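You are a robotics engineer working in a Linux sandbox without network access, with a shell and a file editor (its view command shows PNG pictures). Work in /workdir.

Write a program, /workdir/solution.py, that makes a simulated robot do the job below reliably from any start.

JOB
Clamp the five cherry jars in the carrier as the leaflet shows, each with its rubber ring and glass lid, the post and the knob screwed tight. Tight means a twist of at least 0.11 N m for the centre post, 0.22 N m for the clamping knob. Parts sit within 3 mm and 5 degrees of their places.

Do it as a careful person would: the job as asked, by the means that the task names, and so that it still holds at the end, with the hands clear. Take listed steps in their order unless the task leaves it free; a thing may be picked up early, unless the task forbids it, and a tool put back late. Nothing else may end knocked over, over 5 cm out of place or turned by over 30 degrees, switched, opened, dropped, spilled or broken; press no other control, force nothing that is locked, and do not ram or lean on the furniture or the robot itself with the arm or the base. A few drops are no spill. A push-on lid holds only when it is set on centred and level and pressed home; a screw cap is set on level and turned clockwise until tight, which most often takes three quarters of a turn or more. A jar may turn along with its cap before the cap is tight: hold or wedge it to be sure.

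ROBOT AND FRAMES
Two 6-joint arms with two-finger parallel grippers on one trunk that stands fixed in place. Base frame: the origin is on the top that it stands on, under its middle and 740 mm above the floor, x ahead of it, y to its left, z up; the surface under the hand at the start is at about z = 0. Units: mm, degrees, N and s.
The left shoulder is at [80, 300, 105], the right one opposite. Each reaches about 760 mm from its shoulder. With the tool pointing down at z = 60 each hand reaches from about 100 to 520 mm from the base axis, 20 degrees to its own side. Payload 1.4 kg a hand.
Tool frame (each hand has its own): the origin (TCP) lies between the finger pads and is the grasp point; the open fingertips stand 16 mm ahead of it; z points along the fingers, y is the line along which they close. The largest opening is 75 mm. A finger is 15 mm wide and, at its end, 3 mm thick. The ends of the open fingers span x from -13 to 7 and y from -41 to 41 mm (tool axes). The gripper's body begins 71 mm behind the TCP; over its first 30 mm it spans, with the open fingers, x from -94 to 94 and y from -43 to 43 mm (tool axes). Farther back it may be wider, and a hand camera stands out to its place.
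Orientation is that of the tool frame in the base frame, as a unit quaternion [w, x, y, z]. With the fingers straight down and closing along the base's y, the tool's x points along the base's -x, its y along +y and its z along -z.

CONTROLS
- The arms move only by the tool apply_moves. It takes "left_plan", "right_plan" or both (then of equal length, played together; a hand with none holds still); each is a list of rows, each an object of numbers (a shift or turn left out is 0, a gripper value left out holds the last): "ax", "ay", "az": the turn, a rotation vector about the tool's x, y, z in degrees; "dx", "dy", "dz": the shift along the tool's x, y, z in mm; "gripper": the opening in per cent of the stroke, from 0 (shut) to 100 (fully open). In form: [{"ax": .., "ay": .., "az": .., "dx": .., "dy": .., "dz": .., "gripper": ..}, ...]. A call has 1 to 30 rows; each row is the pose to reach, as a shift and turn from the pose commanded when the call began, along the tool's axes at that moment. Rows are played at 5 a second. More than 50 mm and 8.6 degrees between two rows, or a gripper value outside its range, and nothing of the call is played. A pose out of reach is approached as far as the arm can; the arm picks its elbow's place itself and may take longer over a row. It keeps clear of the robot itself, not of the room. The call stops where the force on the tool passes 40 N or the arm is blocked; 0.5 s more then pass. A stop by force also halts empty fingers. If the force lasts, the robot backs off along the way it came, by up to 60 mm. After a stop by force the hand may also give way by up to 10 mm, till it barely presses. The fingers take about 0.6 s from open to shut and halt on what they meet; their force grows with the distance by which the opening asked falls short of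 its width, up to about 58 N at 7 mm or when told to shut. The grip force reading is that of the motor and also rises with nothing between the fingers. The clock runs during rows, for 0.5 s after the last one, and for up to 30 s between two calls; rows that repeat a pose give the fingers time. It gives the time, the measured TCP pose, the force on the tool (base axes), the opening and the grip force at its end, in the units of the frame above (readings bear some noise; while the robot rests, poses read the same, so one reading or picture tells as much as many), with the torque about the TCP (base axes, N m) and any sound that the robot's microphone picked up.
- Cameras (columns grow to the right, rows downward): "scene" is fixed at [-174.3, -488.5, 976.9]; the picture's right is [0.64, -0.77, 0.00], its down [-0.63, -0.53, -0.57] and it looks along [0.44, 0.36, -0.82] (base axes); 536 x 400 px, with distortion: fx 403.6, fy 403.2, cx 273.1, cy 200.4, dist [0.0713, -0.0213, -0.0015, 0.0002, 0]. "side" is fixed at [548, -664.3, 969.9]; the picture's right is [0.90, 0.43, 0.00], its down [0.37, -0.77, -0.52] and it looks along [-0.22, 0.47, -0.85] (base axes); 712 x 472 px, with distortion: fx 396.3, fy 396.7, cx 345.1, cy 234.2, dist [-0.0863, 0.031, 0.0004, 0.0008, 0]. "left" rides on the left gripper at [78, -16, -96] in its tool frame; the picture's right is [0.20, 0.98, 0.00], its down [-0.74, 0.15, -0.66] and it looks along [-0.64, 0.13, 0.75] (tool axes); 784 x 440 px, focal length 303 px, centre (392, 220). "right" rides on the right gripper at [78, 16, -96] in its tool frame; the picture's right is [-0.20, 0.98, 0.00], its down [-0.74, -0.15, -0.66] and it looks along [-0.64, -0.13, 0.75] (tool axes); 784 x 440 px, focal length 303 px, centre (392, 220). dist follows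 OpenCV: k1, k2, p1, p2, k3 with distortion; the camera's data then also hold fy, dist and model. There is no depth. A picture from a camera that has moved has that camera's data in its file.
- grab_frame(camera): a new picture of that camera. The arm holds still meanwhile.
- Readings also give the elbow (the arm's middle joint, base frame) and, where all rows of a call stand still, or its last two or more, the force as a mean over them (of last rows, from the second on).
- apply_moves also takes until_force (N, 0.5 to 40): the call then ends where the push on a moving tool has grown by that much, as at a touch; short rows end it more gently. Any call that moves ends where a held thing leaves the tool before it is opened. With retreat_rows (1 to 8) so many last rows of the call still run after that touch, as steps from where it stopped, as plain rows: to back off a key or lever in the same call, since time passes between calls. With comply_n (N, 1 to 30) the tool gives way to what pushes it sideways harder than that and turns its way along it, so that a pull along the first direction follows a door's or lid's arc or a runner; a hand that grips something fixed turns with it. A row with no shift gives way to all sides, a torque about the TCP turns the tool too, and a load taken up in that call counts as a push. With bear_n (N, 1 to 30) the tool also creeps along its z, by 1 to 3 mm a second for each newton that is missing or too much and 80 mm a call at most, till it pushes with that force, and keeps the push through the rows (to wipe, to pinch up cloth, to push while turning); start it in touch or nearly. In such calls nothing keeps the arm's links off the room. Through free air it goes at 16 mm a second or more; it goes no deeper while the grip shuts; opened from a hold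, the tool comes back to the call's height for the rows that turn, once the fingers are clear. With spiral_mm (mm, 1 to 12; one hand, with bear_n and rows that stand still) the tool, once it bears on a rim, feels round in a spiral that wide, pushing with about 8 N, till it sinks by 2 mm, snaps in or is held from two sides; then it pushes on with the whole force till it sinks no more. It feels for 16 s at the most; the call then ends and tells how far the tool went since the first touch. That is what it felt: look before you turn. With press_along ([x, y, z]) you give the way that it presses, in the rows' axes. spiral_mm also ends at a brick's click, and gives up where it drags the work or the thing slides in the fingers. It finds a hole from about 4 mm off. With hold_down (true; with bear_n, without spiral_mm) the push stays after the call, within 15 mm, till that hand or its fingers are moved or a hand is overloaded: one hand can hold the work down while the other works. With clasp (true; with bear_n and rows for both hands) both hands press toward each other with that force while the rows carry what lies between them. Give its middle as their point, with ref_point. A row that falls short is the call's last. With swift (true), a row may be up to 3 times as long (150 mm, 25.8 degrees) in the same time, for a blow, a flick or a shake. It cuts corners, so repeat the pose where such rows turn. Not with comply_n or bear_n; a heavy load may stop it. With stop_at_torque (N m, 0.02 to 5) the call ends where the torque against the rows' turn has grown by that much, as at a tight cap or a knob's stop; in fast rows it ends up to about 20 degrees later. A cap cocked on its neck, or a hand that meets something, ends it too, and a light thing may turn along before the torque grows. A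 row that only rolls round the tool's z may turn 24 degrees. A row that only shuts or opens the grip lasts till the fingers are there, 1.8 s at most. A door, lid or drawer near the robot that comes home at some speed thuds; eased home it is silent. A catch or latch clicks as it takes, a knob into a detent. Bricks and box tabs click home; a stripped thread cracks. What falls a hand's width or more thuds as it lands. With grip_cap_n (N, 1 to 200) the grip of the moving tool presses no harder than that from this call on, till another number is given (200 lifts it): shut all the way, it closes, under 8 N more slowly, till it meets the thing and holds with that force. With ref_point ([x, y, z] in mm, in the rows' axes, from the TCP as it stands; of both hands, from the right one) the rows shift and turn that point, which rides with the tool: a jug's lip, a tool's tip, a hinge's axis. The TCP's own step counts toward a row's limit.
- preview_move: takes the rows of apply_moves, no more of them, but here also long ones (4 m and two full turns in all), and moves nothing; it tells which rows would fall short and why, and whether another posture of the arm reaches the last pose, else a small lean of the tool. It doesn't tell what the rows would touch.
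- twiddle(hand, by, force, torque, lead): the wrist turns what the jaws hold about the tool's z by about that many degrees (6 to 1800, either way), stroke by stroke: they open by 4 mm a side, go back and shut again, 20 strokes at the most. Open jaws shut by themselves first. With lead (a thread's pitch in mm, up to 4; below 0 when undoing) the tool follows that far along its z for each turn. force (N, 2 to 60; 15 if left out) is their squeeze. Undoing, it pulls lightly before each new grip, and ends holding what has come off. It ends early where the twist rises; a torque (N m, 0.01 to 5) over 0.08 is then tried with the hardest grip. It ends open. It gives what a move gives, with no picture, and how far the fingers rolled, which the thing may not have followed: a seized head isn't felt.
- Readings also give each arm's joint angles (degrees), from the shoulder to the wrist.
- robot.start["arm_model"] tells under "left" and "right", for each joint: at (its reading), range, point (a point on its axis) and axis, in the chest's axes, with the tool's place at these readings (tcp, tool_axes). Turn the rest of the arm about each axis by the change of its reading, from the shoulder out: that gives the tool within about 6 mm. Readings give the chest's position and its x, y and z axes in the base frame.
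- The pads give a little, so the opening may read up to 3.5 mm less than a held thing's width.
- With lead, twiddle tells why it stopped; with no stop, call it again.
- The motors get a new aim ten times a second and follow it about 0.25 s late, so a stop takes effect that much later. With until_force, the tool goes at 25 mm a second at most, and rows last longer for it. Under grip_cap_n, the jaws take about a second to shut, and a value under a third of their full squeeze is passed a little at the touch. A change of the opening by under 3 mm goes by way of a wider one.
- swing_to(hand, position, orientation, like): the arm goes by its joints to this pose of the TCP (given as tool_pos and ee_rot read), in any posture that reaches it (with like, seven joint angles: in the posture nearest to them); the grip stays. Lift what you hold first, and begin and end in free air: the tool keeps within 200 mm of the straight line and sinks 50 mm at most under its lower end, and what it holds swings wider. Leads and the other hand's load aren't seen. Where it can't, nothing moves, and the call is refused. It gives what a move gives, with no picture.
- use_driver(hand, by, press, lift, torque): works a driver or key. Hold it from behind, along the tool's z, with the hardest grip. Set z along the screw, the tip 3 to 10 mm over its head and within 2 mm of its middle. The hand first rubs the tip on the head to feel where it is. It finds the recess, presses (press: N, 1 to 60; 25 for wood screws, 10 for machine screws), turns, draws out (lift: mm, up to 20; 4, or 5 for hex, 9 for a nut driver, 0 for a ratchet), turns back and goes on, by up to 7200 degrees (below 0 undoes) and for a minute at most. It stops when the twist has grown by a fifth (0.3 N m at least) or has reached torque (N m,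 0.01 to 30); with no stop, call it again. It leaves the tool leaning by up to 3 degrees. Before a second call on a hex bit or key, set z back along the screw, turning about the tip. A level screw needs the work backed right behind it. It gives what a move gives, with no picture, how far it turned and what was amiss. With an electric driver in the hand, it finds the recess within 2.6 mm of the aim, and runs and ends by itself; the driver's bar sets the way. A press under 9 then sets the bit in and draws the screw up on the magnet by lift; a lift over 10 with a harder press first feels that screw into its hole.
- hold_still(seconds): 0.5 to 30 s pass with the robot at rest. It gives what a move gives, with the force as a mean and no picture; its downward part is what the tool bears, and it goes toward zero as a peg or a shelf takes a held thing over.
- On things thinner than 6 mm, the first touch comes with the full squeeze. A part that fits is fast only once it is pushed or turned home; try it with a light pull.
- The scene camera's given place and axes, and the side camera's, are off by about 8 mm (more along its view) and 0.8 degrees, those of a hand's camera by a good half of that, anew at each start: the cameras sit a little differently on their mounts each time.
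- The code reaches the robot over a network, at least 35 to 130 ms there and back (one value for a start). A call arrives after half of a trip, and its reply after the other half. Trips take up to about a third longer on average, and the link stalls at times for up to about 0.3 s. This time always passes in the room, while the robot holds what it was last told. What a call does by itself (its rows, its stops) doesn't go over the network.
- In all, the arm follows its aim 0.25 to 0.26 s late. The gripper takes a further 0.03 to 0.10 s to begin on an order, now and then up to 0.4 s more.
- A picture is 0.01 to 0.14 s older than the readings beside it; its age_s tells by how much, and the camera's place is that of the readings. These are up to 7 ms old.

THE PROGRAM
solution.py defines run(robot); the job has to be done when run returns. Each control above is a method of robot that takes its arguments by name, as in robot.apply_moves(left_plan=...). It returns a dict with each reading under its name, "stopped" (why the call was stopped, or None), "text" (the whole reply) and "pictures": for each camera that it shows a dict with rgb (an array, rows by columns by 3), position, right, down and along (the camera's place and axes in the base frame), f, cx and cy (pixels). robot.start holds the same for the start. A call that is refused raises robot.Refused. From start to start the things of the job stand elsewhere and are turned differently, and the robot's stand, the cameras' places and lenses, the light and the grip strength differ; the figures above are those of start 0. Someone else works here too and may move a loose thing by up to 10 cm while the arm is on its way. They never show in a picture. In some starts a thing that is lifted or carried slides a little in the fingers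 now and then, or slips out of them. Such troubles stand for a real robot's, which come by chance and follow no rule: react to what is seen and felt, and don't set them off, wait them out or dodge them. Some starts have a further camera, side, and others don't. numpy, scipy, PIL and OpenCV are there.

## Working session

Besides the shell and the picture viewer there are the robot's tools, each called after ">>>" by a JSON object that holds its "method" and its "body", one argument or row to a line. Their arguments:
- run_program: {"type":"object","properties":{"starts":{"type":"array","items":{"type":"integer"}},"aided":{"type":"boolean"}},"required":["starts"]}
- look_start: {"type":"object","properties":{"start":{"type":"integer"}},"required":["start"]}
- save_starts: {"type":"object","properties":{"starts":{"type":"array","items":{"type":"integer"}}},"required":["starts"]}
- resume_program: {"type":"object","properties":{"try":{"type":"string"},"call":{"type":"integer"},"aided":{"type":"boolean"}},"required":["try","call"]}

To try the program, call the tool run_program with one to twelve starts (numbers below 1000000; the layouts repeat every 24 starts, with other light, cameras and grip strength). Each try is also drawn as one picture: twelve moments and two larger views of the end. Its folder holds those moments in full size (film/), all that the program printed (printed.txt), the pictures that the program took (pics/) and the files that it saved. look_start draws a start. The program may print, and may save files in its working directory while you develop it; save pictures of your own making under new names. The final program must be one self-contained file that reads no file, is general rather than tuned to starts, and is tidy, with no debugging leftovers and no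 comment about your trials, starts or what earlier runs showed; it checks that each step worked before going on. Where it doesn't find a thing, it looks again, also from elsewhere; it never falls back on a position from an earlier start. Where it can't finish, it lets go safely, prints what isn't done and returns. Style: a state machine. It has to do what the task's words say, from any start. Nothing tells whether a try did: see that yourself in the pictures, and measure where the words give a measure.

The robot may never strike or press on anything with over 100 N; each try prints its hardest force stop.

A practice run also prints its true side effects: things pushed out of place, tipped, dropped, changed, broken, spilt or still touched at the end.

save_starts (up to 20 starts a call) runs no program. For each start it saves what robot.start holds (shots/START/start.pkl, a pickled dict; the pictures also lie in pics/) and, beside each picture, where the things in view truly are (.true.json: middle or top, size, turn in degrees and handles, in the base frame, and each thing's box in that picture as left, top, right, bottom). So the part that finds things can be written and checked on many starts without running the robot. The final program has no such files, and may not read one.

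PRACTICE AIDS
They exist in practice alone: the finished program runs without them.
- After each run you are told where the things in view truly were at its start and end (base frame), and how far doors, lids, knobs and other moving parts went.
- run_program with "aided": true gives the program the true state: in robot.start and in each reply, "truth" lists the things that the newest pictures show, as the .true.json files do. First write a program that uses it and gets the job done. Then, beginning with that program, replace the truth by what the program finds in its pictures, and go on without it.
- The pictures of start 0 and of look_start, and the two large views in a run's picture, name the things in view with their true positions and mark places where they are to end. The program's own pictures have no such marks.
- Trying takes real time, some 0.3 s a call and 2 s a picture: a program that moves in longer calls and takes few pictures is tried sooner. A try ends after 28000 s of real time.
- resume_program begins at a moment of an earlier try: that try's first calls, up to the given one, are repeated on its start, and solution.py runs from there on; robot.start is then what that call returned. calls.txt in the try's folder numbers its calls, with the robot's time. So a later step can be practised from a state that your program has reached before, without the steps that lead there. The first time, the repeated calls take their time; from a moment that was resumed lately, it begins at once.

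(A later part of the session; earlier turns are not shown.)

```bash
cd /workdir && ls -la . src dev tmp | head -120 && wc -l src/*.py dev/*.py
```

```text
.:
total 44
drwxr-xr-x  9 agent agent 4096 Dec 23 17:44 .
drwxr-xr-x 22 root  root  4096 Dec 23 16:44 ..
drwxr-xr-x  2 agent agent 4096 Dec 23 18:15 dev
drwxr-xr-x  2 agent agent 4096 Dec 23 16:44 pics
drwxr-xr-x 21 agent agent 4096 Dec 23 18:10 runs
drwxr-xr-x 42 agent agent 4096 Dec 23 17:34 shots
-rw-r--r--  1 agent agent 6944 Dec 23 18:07 solution.py
drwxr-xr-x  2 agent agent 4096 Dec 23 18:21 src
drwxr-xr-x  3 agent agent 4096 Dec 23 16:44 start0
drwxr-xr-x  2 agent agent 4096 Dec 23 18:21 tmp

dev:
total 52
drwxr-xr-x 2 agent agent 4096 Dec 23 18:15 .
drwxr-xr-x 9 agent agent 4096 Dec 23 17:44 ..
-rw-r--r-- 1 agent agent 1859 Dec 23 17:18 base0.py
-rw-r--r-- 1 agent agent 3199 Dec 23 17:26 bot0.py
-rw-r--r-- 1 agent agent 1664 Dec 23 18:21 dims.py
-rw-r--r-- 1 agent agent 4628 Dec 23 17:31 geo.py
-rw-r--r-- 1 agent agent 2114 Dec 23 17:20 kin.py
-rw-r--r-- 1 agent agent 1584 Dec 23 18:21 load.py
-rw-r--r-- 1 agent agent 1870 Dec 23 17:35 vis0.py
-rw-r--r-- 1 agent agent 1506 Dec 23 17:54 viz.py
-rw-r--r-- 1 agent agent 1723 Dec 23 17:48 x1.py
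-rw-r--r-- 1 agent agent 2082 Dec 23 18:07 x2.py

src:
total 56
drwxr-xr-x 2 agent agent  4096 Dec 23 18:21 .
drwxr-xr-x 9 agent agent  4096 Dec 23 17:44 ..
-rw-r--r-- 1 agent agent  5067 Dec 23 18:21 a_kin.py
-rw-r--r-- 1 agent agent  3927 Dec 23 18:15 b_solids.py
-rw-r--r-- 1 agent agent 13387 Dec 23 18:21 d_picture.py
-rw-r--r-- 1 agent agent  6477 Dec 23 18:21 e_belief.py
-rw-r--r-- 1 agent agent  8891 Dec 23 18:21 f_scene.py

tmp:
total 14036
drwxr-xr-x 2 agent agent    4096 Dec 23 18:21 .
drwxr-xr-x 9 agent agent    4096 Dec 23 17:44 ..
-rw-r--r-- 1 agent agent 1592795 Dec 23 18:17 a.png
-rw-r--r-- 1 agent agent 1325473 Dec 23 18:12 b.png
-rw-r--r-- 1 agent agent     677 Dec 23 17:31 ba0.py
-rw-r--r-- 1 agent agent    1506 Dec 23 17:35 ba1.py
-rw-r--r-- 1 agent agent   11299 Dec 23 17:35 ba2.pkl
-rw-r--r-- 1 agent agent    2938 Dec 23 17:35 ba2.py
-rw-r--r-- 1 agent agent  139470 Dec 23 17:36 ba3.pkl
-rw-r--r-- 1 agent agent    3801 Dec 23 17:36 ba3.py
-rw-r--r-- 1 agent agent 1886808 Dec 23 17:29 c.png
-rw-r--r-- 1 agent agent    1219 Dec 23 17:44 col0.py
-rw-r--r-- 1 agent agent    2054 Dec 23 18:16 e1.py
-rw-r--r-- 1 agent agent  357317 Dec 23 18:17 e1_0.pkl
-rw-r--r-- 1 agent agent  347125 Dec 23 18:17 e1_1.pkl
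-rw-r--r-- 1 agent agent     616 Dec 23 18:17 e2.py
-rw-r--r-- 1 agent agent    2917 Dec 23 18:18 e3.py
-rw-r--r-- 1 agent agent    3256 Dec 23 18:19 e4.py
-rw-r--r-- 1 agent agent    1047 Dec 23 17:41 err.py
-rw-r--r-- 1 agent agent    7157 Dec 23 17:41 fing.pkl
-rw-r--r-- 1 agent agent    5007 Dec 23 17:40 fing.py
-rw-r--r-- 1 agent agent    1079 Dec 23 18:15 g1.py
-rw-r--r-- 1 agent agent     864 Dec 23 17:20 kin0.py
-rw-r--r-- 1 agent agent    1097 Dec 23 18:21 m1.py
-rw-r--r-- 1 agent agent  172496 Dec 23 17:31 mean_left.png
-rw-r--r-- 1 agent agent  125227 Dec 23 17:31 mean_right.png
-rw-r--r-- 1 agent agent    3151 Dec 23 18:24 o1.txt
-rw-r--r-- 1 agent agent    3751 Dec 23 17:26 plan1.py
-rw-r--r-- 1 agent agent     875 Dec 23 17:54 s1.py
-rw-r--r-- 1 agent agent     928 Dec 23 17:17 sheet.py
-rw-r--r-- 1 agent agent 2102755 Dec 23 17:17 sheet0.png
-rw-r--r-- 1 agent agent 2083970 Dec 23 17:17 sheet1.png
-rw-r--r-- 1 agent agent 2074357 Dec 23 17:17 sheet2.png
-rw-r--r-- 1 agent agent 2016308 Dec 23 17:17 sheet3.png
-rw-r--r-- 1 agent agent    2214 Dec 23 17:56 sv.py
-rw-r--r-- 1 agent agent    1406 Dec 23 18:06 sv2.py
-rw-r--r-- 1 agent agent    1010 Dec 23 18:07 sv3.py
-rw-r--r-- 1 agent agent    1426 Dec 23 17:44 t.py
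  165 src/a_kin.py
   83 src/b_solids.py
  265 src/d_picture.py
  153 src/e_belief.py
  171 src/f_scene.py
   39 dev/base0.py
   56 dev/bot0.py
   23 dev/dims.py
   80 dev/geo.py
   48 dev/kin.py
   24 dev/load.py
   36 dev/vis0.py
   20 dev/viz.py
   29 dev/x1.py
   37 dev/x2.py
 1229 total
```

```bash
cd /workdir && cat src/a_kin.py src/b_solids.py dev/dims.py
```

```text
"""Clamp five cherry jars in their carrier: post, jars, rings, lids, star, washer, knob.

Units are mm and degrees; poses are 4x4 matrices in the base frame unless said otherwise.
"""
import cv2
import numpy as np
from scipy.spatial.transform import Rotation

# ---------------------------------------------------------------- poses

UP = np.array([0., 0., 1.])
X, Y, Z = 0, 1, 2


def turn(axis, angle):
    """Pose (or stack of poses) that turns about a coordinate axis."""
    a = np.radians(angle)
    i, j = (axis + 1) % 3, (axis + 2) % 3
    T = np.tile(np.eye(4), np.shape(a) + (1, 1))
    T[..., i, i] = T[..., j, j] = np.cos(a)
    T[..., j, i] = np.sin(a)
    T[..., i, j] = -np.sin(a)
    return T


def shift(x=0., y=0., z=0.):
    """Pose (or stack of poses) that shifts."""
    p = np.stack(np.broadcast_arrays(x, y, z), -1)
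    T = np.tile(np.eye(4), p.shape[:-1] + (1, 1))
    T[..., :3, 3] = p
    return T


def pose_of(v):
    """Pose from a shift and a rotation vector."""
    T = shift(*v[:3])
    T[:3, :3] = cv2.Rodrigues(np.radians(np.asarray(v[3:], float)))[0]
    return T


def vector_of(T):
    """Shift and rotation vector of a pose."""
    return np.concatenate([T[..., :3, 3], Rotation.from_matrix(T[..., :3, :3]).as_rotvec(degrees=True)], -1)


def inv(T):
    return np.linalg.inv(T)


def apply(T, points):
    return points @ np.swapaxes(T[..., :3, :3], -1, -2) + T[..., None, :3, 3]


def nudged(T, v):
    """Pose T shifted and turned about its own origin by v, in the outer axes."""
    out = pose_of(np.r_[0, 0, 0, v[3:]]) @ T
    out[:3, 3] = T[:3, 3] + v[:3]
    return out


def difference(A, B):
    """The v for which nudged(B, v) is A."""
    v = vector_of(A @ inv(B))
    v[..., :3] = A[..., :3, 3] - B[..., :3, 3]
    return v


def adjoint(T):
    """Matrix that takes a small step in T's axes into the outer axes."""
    A = np.kron(np.eye(2), T[:3, :3])
    A[:3, 3:] = np.radians(np.cross(T[:3, 3], T[:3, :3].T).T)
    return A


def norm(v):
    return np.linalg.norm(v, axis=-1)


def wrap(angle, period=360.):
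    return (angle + period / 2) % period - period / 2


def polar(radius, angle):
    return radius * np.array([np.cos(np.radians(angle)), np.sin(np.radians(angle))])


def bearing(v):
    return np.degrees(np.arctan2(v[..., 1], v[..., 0]))


def yaw_of(T):
    return bearing(T[..., :3, 0])


def tilt_of(T):
    return np.degrees(np.arccos(np.clip(T[..., 2, 2], -1, 1)))


def upright(p, yaw=0.):
    return shift(*p) @ turn(Z, yaw)


# ---------------------------------------------------------------- arm kinematics

SIDE = {"left": 1, "right": -1}
OTHER = {"left": "right", "right": "left"}
DOWN = turn(Y, 180)
WRIST_TO_TCP = np.array([44., 0., 166.3])
UPPER_ARM, FOREARM, WRIST_LINK = 264., np.array([245., 60.]), 74.
Q_LOW = np.array([-140., -85., 8., -88., -88., -118.])
Q_HIGH = np.array([140., 115., 172., 88., 88., 118.])
CAMERA = pose_of([78.2, 16.2, -96.5, -29.501, -36.25, 96.817])


def base_of(hand):
    return np.array([60., 300. * SIDE[hand], 105.])


def joints_of(hand, reading):
    """The six joint angles, signed as for the right arm."""
    m = -SIDE[hand]
    return np.array([m * reading[0], reading[1], reading[3], reading[4], m * (reading[5] - 90), m * reading[6]])


def links(hand, q):
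    """Frames of the six joints and of the tool."""
    q = np.asarray(q, float)
    frames = [shift(*base_of(hand)) @ turn(Z, q[..., 0])]
    frames.append(frames[-1] @ shift(20) @ turn(Y, q[..., 1]))
    frames.append(frames[-1] @ shift(z=UPPER_ARM) @ turn(Y, q[..., 2] - 90))
    frames.append(frames[-1] @ shift(FOREARM[0], 0, FOREARM[1]) @ turn(Y, q[..., 3] - 90))
    frames.append(frames[-1] @ shift(z=-WRIST_LINK) @ turn(X, -q[..., 4]))
    frames.append(frames[-1] @ turn(Z, -q[..., 5]))
    frames.append(frames[-1] @ DOWN @ shift(*WRIST_TO_TCP))
    return frames


def forward(hand, q):
    return links(hand, q)[-1]


def inverse(hand, T):
    """Joint angles for a tool pose (or a stack of them); NaN where it is too far."""
    w = T[..., :3, 3] - T[..., :3, :3] @ WRIST_TO_TCP - base_of(hand)
    q1 = bearing(w)
    M = turn(Z, -q1) @ T @ DOWN
    q5 = np.arcsin(np.clip(M[..., 1, 2], -1, 1))
    q6 = -np.arctan2(M[..., 1, 0], M[..., 1, 1])
    pitch = np.arctan2(M[..., 0, 2], M[..., 2, 2])
    out = np.hypot(w[..., 0], w[..., 1]) - 20 + WRIST_LINK * np.sin(pitch)
    up = w[..., 2] + WRIST_LINK * np.cos(pitch)
    fore = norm(FOREARM)
    c = (out ** 2 + up ** 2 - UPPER_ARM ** 2 - fore ** 2) / (2 * UPPER_ARM * fore)
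    elbow = np.arccos(np.where(np.abs(c) < 1, c, np.nan))
    q2 = np.arctan2(out, up) - np.arctan2(fore * np.sin(elbow), UPPER_ARM + fore * np.cos(elbow))
    q3 = elbow + np.arctan2(FOREARM[1], FOREARM[0])
    return np.degrees(np.stack([np.radians(q1), q2, q3, pitch + np.pi - q2 - q3, q5, q6], -1))


def joint_room(q):
    """Degrees to the nearest joint limit; a nearly stretched elbow counts as one."""
    room = np.minimum((q - Q_LOW).min(-1), (Q_HIGH - q).min(-1))
    return np.nan_to_num(np.minimum(room, q[..., 2] - 30), nan=-99.)




# ---------------------------------------------------------------- solids

class Tube:
    """Upright cylinder, with or without a bore."""

    def __init__(self, radius, bottom, top, bore=0., at=(0., 0.), step=2.5):
        self.radius, self.bottom, self.top, self.bore, self.step = radius, bottom, top, bore, step
        self.at = np.array([at[0], at[1], 0.])

    def hit(self, eye, rays):
        """Multiple of each ray at which it meets the solid; inf for a miss."""
        eye = eye - self.at
        down = np.where(np.abs(rays[:, 2]) < 1e-9, 1e-9, rays[:, 2])
        low, high = (self.bottom - eye[2]) / down, (self.top - eye[2]) / down
        flat = (rays[:, :2] ** 2).sum(1) + 1e-12
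        mid = -(rays[:, :2] @ eye[:2]) / flat
        offset = mid ** 2 - eye[:2] @ eye[:2] / flat
        half = np.sqrt(np.maximum(offset + self.radius ** 2 / flat, 0))
        enter = np.maximum(np.minimum(low, high), mid - half)
        leave = np.minimum(np.maximum(low, high), mid + half)
        half = np.sqrt(np.maximum(offset + self.bore ** 2 / flat, 0))
        enter = np.where(np.abs(enter - mid) < half, mid + half, enter)
        return np.where((enter < leave) & (enter > 0), enter, np.inf)

    def edges(self, eye):
        """Points and tangents of the rims and of the sides as seen from eye."""
        points, tangents = [], []
        for radius in (self.radius, self.bore):
            count = max(int(2 * np.pi * radius / self.step), 20) if radius else 0
            x, y = polar(1, np.linspace(1, 361, count, endpoint=False))
            for z in (self.bottom, self.top):
                points.append(np.c_[radius * x, radius * y, np.full(count, z)])
                tangents.append(np.c_[-y, x, 0 * x])
        eye = eye - self.at
        half = np.degrees(np.arccos(min(self.radius / (norm(eye[:2]) + 1e-9), 1)))
        for angle in (bearing(eye) - half, bearing(eye) + half):
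            foot = polar(self.radius, angle)
            side = segment([*foot, self.bottom], [*foot, self.top], self.step)
            points.append(side[0])
            tangents.append(side[1])
        return np.vstack(points) + self.at, np.vstack(tangents)


class Prism:
    """Upright prism on a convex, anticlockwise polygon."""

    def __init__(self, corners, bottom, top, step=2.5):
        corners = np.array(corners, float)
        sides = np.roll(corners, -1, 0) - corners
        self.normals = np.vstack([np.c_[sides[:, 1], -sides[:, 0], 0 * sides[:, 0]], UP, -UP])
        self.offsets = np.r_[(self.normals[:-2, :2] * corners).sum(1), top, -bottom]
        lines = [segment([*a, z0], [*b, z1], step) for a, side in zip(corners, sides)
                 for b, z0, z1 in ((a + side, bottom, bottom), (a + side, top, top), (a, bottom, top))]
        self.lines = tuple(np.vstack(part) for part in zip(*lines))

    def hit(self, eye, rays):
        slope = rays @ self.normals.T
        slope = np.where(np.abs(slope) < 1e-9, 1e-9, slope)
        cut = (self.offsets - self.normals @ eye) / slope
        enter, leave = np.where(slope < 0, cut, -np.inf).max(1), np.where(slope > 0, cut, np.inf).min(1)
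        return np.where((enter < leave) & (enter > 0), enter, np.inf)

    def edges(self, eye):
        return self.lines


def segment(a, b, step):
    """Evenly spaced points between a and b, and their tangents."""
    a, b = np.array(a, float), np.array(b, float)
    count = max(int(norm(b - a) / step), 1)
    return a + np.outer((np.arange(count) + .5) / count, b - a), np.tile((b - a) / norm(b - a), (count, 1))


def bar(start, end, width, angle=0.):
    """Corners of a rectangle that runs outward in the direction angle."""
    along, across = polar(1, angle), polar(width / 2, angle + 90)
    return [start * along - across, end * along - across, end * along + across, start * along + across]


def first_hit(solids, eye, rays):
    return np.min([solid.hit(eye, rays) for solid in solids], 0)
DIM=dict(cR=104,cz=6,cP=66.3,cri=29.3,cro=32.5,ch=22,sr=3.5,sz=16,
 jr=25.4,jz0=3,jz1=62,jn=19.3,jz2=71, lr=28.3,lh=11,lr2=26,lh2=13, rr=28.45,ri=23,rh=3,rt=37.5,rw=11.6,
 hr=13.4,hh=24,hb=4.5,aw=11.7,az0=2,az1=6.3,pR=66.2,pr=11.4,ph=5.9, wr=12,wh=10,wb=4.5, kr=18,kz=12.5,kh=23,kn=10.7,
 br=28,bh=8,b2=19,b2h=28,bb=11, xr=9.5,xh=88,tr=3,th=135)
def shapes(D):
    g=type('D',(),D); five=np.arange(5)*72
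    return dict(
     carrier=[Tube(g.cR,0,g.cz,step=5)]+[Tube(g.cro,g.cz,g.ch,g.cri,polar(g.cP,a),4) for a in five]+[Tube(g.sr,g.cz,g.sz)],
     jar=[Tube(g.jr,g.jz0,g.jz1),Tube(g.jn,g.jz1,g.jz2)],
     lid=[Tube(g.lr,0,g.lh),Tube(g.lr2,g.lh,g.lh2)],
     ring=[Tube(g.rr,0,g.rh,g.ri),Prism(bar(g.rr-2,g.rt,g.rw),0,g.rh,1.5)],
     star=[Tube(g.hr,g.az0,g.hh,g.hb)]+[Prism(bar(10,g.pR,g.aw,a),g.az0,g.az1,5) for a in five]+[Tube(g.pr,0,g.ph,0,polar(g.pR,a),3) for a in five],
     washer=[Tube(g.wr,0,g.wh,g.wb,step=1.5)],
     knob=[Tube(g.kr,g.kz,g.kh,step=2),Tube(g.kn,0,g.kz,step=2)],
     stand=[Tube(g.br,0,g.bh),Tube(g.b2,g.bh,g.b2h,g.bb)],
     post=[Prism([polar(g.xr,a) for a in np.arange(6)*60],0,g.xh),Tube(g.tr,g.xh,g.th,step=2)])
SOLIDS=shapes(DIM)
POCKET_RADIUS=DIM['cP']; RACK_HEIGHT=16.
PERIOD=dict(carrier=72,ring=360,star=72,post=60,lid=0,jar=0,washer=0,knob=0,stand=0,leaflet=360)
COUNT=dict(carrier=1,ring=5,star=1,post=1,lid=5,jar=5,washer=1,knob=1,stand=1,leaflet=1)
RADIUS=dict(carrier=104,ring=29,star=78,post=10,lid=28.5,jar=28,washer=12,knob=18.5,stand=28,leaflet=250)
HEIGHT=dict(carrier=22,ring=3,star=24,post=135,lid=13,jar=75,washer=10,knob=23,stand=28,leaflet=2)
TRICKY=dict(post=4,jar=2,stand=2,knob=1.5,washer=1.5,leaflet=2)
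```

```bash
cd /workdir && cat src/d_picture.py
```

```text
# ---------------------------------------------------------------- pictures and outline fitting

FOCAL, CENTRE, SIZE = 303.2, np.array([391.5, 219.5]), np.array([784, 440])
MIRROR = np.diag([1., -1., 1., 1.])


def project(points):
    return points[..., :2] / np.maximum(points[..., 2:], 1) * FOCAL + CENTRE


def rays_of(pixels):
    return np.c_[(pixels - CENTRE) / FOCAL, np.ones(len(pixels))]


def sample(image, pixels):
    pixels = pixels.astype(np.float32)
    return cv2.remap(image, pixels[..., 0], pixels[..., 1], cv2.INTER_LINEAR)


def blurred(image, sigma):
    return cv2.GaussianBlur(image, (0, 0), sigma)


def ramp(x, zero, one):
    return np.clip((x - zero) / (one - zero), 0, 1)


# How much a pixel looks like each kind, from its log redness, blueness and lightness against the table's.
COLOURS = {
    "ring": lambda red, blue, light: ramp(red, .45, .85) * ramp(blue, .05, -.2),
    "jar": lambda red, blue, light: ramp(red, .1, .4) * ramp(light, -.2, -.6) * ramp(blue, -.25, -.05),
    "lid": lambda red, blue, light: ramp(red, -.08, -.26) * ramp(blue, .5, .3),
    "star": lambda red, blue, light: ramp(blue, .25, .65),
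    "washer": lambda red, blue, light: ramp(blue, -.12, -.4) * ramp(red, .6, .4),
    "knob": lambda red, blue, light: ramp(light, -.8, -1.5) * ramp(np.abs(red), .5, .3),
    "stand": lambda red, blue, light: ramp(red, .08, .2) * ramp(red, .7, .5) * ramp(blue, .1, -.05),
}


class Picture:
    """A hand camera's picture, with the maps that outlines are matched against."""

    def __init__(self, rgb, table_tint=None):
        self.smooth = blurred(rgb.astype(np.float32), .7)
        log = np.log(self.smooth + 6)
        red, blue, light = log[..., 0] - log[..., 1], log[..., 2] - log[..., 1], log.mean(2)
        bright = light > np.percentile(light, 40)
        self.tint = np.array([np.median(red[bright]), np.median(blue[bright])])
        tint = self.tint if table_tint is None else table_tint.astype(np.float32)
        self.colour = red - tint[0], blue - tint[1], light - np.median(light[bright])
        self.hidden = np.zeros(light.shape, bool)
        root = blurred(np.log(self.smooth + 40), .6)
        gx, gy = cv2.Scharr(root, -1, 1, 0) / 32, cv2.Scharr(root, -1, 0, 1) / 32
        energy = (gx ** 2 + gy ** 2).mean(2)
        floor = 5 * np.percentile(energy, 35) + 3e-5
        self.maps = {("edges", 0): np.dstack([(gx ** 2 - gy ** 2).mean(2), 2 * (gx * gy).mean(2)])
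                     / (energy + floor)[..., None]}

    def map(self, kind, blur=0):
        """Likeness to a kind's colour, or for "edges" the doubled direction of the edges."""
        if (kind, blur) not in self.maps:
            self.maps[kind, blur] = blurred(self.map(kind), blur) if blur else COLOURS[kind](*self.colour)
        return self.maps[kind, blur]

    def shows(self, points):
        """Which points (camera frame) lie in the picture and beside the fingers."""
        pixels = project(points)
        inside = (points[:, 2] > 20) & (np.abs(pixels - CENTRE) < SIZE / 2 - 5).all(1)
        column, row = np.clip(pixels, 0, SIZE - 1).astype(int).T
        return inside & ~self.hidden[row, column]


class Outline:
    """The visible edge points of a kind at pose T in the camera frame; others are (kind, pose) that may hide it."""

    def __init__(self, picture, kind, T, others=()):
        self.picture, self.kind, self.T = picture, kind, T
        solids, eye = SOLIDS[kind], inv(T)[:3, 3]
        points, tangents = (np.vstack(part) for part in zip(*[solid.edges(eye) for solid in solids]))
        index = np.flatnonzero(first_hit(solids, eye, points - eye) > 1 - .6 / norm(points - eye))
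        whole = len(index)
        index = index[picture.shows(apply(T, points[index]))]
        for other, pose in others:
            rays = apply(T, points[index]) @ pose[:3, :3]
            index = index[first_hit(SOLIDS[other], inv(pose)[:3, 3], rays) > 1]
        self.index, self.points, self.share = index, points[index], len(index) / max(whole, 1)
        self.pixels = project(apply(T, self.points))
        along = project(apply(T, self.points + .1 * tangents[index])) - self.pixels
        self.normals = along[:, ::-1] * [1, -1] / (norm(along)[:, None] + 1e-9)
        behind, ahead = (np.isfinite(first_hit(solids, eye, rays_of(self.pixels + k * self.normals) @ T[:3, :3]))
                         for k in (-.4, .4))
        self.normals[ahead & ~behind] *= -1
        self.coloured = (behind != ahead) & (kind in COLOURS)

    def moved(self, steps, every=1):
        """Pixels of the points under each of several small steps (shift and turn in the thing's axes)."""
        points = self.points[::every]
        return project(apply(self.T, points + steps[:, None, :3] + np.cross(np.radians(steps[:, None, 3:]), points)))

    def support(self, pixels, blur, every=1):
        """How well the picture bears out the outline at these pixels: (edge, colour) between 0 and 1."""
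        normals, coloured = self.normals[::every], self.coloured[::every]
        doubled = np.c_[normals[:, 0] ** 2 - normals[:, 1] ** 2, 2 * normals.prod(1)]
        edge = (sample(self.picture.map("edges", blur), pixels) * doubled).sum(2).mean(1)
        if not coloured.any():
            return edge, edge
        likeness, reach = self.picture.map(self.kind, blur), max(blur, 1.5) * normals[coloured]
        pixels = pixels[:, coloured]
        return edge, (sample(likeness, pixels - reach) - sample(likeness, pixels + reach)).mean(1)

    def offsets(self, reach):
        """Distance along each normal to the picture's edge, and whether there is one."""
        steps = np.arange(-reach - 2, reach + 2.01, .5)
        line = self.pixels[:, None] + steps[:, None] * self.normals[:, None]
        along = (self.normals[:, ::-1] * [1, -1])[:, None]
        profile = sum(sample(self.picture.smooth, line + k * along) for k in (-1, 0, 1)) / 3
        slope = norm(profile[:, 2:] - profile[:, :-2])
        before, here, after = slope[:, 2:-4], slope[:, 3:-3], slope[:, 4:-2]
        merit = np.sqrt(here) * (here >= before) * (here >= after) * (here > 4) * np.exp(-.5 * (steps[4:-4] / reach) ** 2)
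        if self.coloured.any():
            likeness = sample(self.picture.map(self.kind), line)
            fall = likeness[:, :-8] - likeness[:, 8:] + likeness[:, 2:-6] - likeness[:, 6:-2]
            merit = np.where(self.coloured[:, None], merit * np.where(fall > .4, fall, 0), merit)
        best = np.arange(len(merit)), merit.argmax(1)
        bend = np.minimum(before[best] - 2 * here[best] + after[best], -1e-6)
        return steps[4:-4][best[1]] + .25 * np.clip((before[best] - after[best]) / bend, -2, 2), merit[best] > 0

    def jacobian(self):
        """Pixels that each point moves along its normal for a small step."""
        depth = apply(self.T, self.points)[:, 2:]
        push = np.c_[self.normals * FOCAL, -((self.pixels - CENTRE) * self.normals).sum(1)] / depth @ self.T[:3, :3]
        return np.c_[push, np.radians(np.cross(self.points, push))]


def root_of(covariance):
    values, vectors = np.linalg.eigh(covariance)
    return vectors * np.sqrt(np.maximum(values, 0))


def search(outline, root):
    """Coarse to fine sampling for the best step; steps are root @ (standard normal draws)."""
    rng = np.random.default_rng(0)
    every = len(outline.points) // 120 + 1
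    mean, spread = np.zeros(6), 1.3 * np.eye(6)
    for _ in range(9):
        draws = mean + rng.normal(size=(300, 6)) @ spread.T
        pixels = outline.moved(draws @ root.T, every)
        scatter = np.sqrt(pixels.var(0).mean())
        if scatter < .6:
            break
        blur = int(2 ** np.clip(np.round(np.log2(scatter / 2.5)), 0, 3))
        edge, colour = outline.support(pixels, blur, every)
        elite = draws[np.argsort(.002 * norm(draws) ** 2 - edge - colour)[:16]]
        mean = (elite[:4].mean(0) + elite.mean(0)) / 2
        spread = root_of(.8 * np.cov(elite.T) + .12 * spread @ spread.T)
    return root @ mean


class Fit:
    """Pose of a kind in a picture, from a guess T and its covariance in the thing's axes.

    step leads from T to the pose found; information and pull state what the picture alone says about the step.
    """

    EDGE_NOISE, COMMON_NOISE = .5, np.array([.15, .15, .3])

    def __init__(self, picture, kind, T, covariance, others=()):
        self.quality = self.surprise = 0.
        self.outline = Outline(picture, kind, T, others)
        if not self.in_view:
            return
        root = root_of(covariance)
        self.step = search(self.outline, root)
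        for reach in (3., 2.5, 2., 1.5, 1.5):
            self.outline = Outline(picture, kind, T @ pose_of(self.step), others)
            if not self.in_view:
                return
            self.refine(root, reach)
        self.edge, self.colour = (score[0] for score in self.outline.support(self.outline.pixels[None], 0))
        self.quality = min(self.edge, self.colour)

    @property
    def in_view(self):
        return len(self.outline.points) > 20 and self.outline.share > .2

    @property
    def good(self):
        return self.quality > 0 and self.edge > .45 and self.colour > .1 and self.surprise < 4.5

    def refine(self, root, reach):
        """One robust Gauss-Newton step; a common shift and swell of the outline are allowed for."""
        outline = self.outline
        offsets, found = outline.offsets(reach)
        own = outline.jacobian()
        J = np.c_[own, np.c_[outline.normals, outline.coloured] * self.COMMON_NOISE]
        wanted, miss = offsets + own @ self.step, offsets
        spacing = np.median(norm(np.diff(outline.pixels, axis=0)))
        for _ in range(3):
            weight = found * min(spacing / 5, 1) / (self.EDGE_NOISE * (1 + (miss / (.6 * reach)) ** 2)) ** 2
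            H, g = J.T @ (J * weight[:, None]), J.T @ (weight * wanted)
            common = np.linalg.inv(H[6:, 6:] + np.eye(3))
            self.information = H[:6, :6] - H[:6, 6:] @ common @ H[6:, :6]
            self.pull = g[:6] - H[:6, 6:] @ common @ g[6:]
            draw = np.linalg.solve(np.eye(6) + root.T @ self.information @ root, root.T @ self.pull)
            self.step = root @ draw
            miss = wanted - J @ np.r_[self.step, common @ (g[6:] - H[6:, :6] @ self.step)]
        self.surprise = norm(draw)
        self.agreement = np.mean(found & (np.abs(miss) < .7))


# ---------------------------------------------------------------- the hand's own fingers in its camera

FINGER_RIM = np.array([[5.29, 24.3, -59.53], [6.79, 22.54, -48.18], [6.62, 7.36, -11.44], [6.45, 2.75, 15.26],
                       [6.94, -.05, 15.62], [-4.44, -.04, 15.76], [-17.15, 0., 1.76], [-40.16, 1.53, -23.67],
                       [-50.96, 2.27, -35.73]])
FINGER_ROOT = np.array([[7, 0, -72], [7, 25, -72], [-94, 0, -60], [-94, 25, -60], [-70, 0, -48]])
PALM = np.array([[x, y, z] for x in (-94, 9) for y in (-62, 62) for z in (-66, -90)])


def nominal_mount(hand):
    return CAMERA if hand == "right" else MIRROR @ CAMERA @ np.diag([-1., 1., 1., 1.])


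def finger_mask(mount, gap):
    """The pixels that the hand covers in its own camera."""
    mask = np.zeros(SIZE[::-1], np.uint8)
    finger = np.vstack([FINGER_RIM, FINGER_ROOT]) + [0, gap / 2, 0]
    for part in (finger[2:8], finger[[0, 1, 2, 7, 8, 9, 10, 11, 12, 13]], PALM):
        for side in (1, -1):
            pixels = project(apply(inv(mount), part * [1, side, 1]))
            cv2.fillConvexPoly(mask, cv2.convexHull(np.round(pixels).astype(np.int32)), 1)
    return cv2.dilate(mask, np.ones((9, 9), np.uint8)) > 0


def find_mount(hand, pictures, gap):
    """Where the camera truly sits on the hand, from the outline of the open fingers."""
    grey = np.mean([np.log(picture.smooth.mean(2) + 20) for picture in pictures], 0)
    rim = FINGER_RIM + [0, gap / 2, 0]
    lines = [segment(*(rim[i:i + 2] * [1, side, 1])[::side], 2.2) for side in (1, -1) for i in range(1, len(rim) - 1)]
    points, tangents = (np.vstack(part) for part in zip(*lines))

    def pixels(mounts, along=0.):
        return project(apply(inv(mounts), points + along * tangents))

    nominal = nominal_mount(hand)
    along = pixels(nominal, .01) - pixels(nominal)
    normals = along[:, ::-1] * [-1, 1] / norm(along)[:, None]
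    mounts = shift(*np.reshape(np.meshgrid(*[np.arange(-16, 16.1, 1.5)] * 3), (3, -1))) @ nominal
    soft, at = blurred(grey, 1.5), pixels(mounts)
    contrast = (sample(soft, at + 3 * normals) - sample(soft, at - 3 * normals)).mean(1)
    error = difference(mounts[contrast.argmax()], nominal)
    prior = np.diag(1 / np.array([6, 6, 6, .35, .35, .35]) ** 2)
    for reach in (6, 4, 3, 2, 2, 2):
        at = pixels(nudged(nominal, error))
        steps = np.arange(-reach - 1, reach + 1.01, .25)
        profile = np.exp(sample(grey, at[:, None] + steps[:, None] * normals[:, None]))
        slope = profile[:, 4:] - profile[:, :-4]
        peak = np.maximum(slope - .8 * slope.max(1, keepdims=True), 0) + 1e-9
        offsets = peak @ steps[2:-2] / peak.sum(1)
        J = np.stack([((pixels(nudged(nominal, error + .01 * d)) - at) * normals).sum(1) / .01 for d in np.eye(6)], 1)
        weight = (slope.max(1) > 12) / (.3 * (1 + (3 * offsets / reach) ** 2)) ** 2
        error += np.linalg.solve(J.T @ (J * weight[:, None]) + prior, J.T @ (weight * offsets) - prior @ error)
    return nudged(nominal, error)
```

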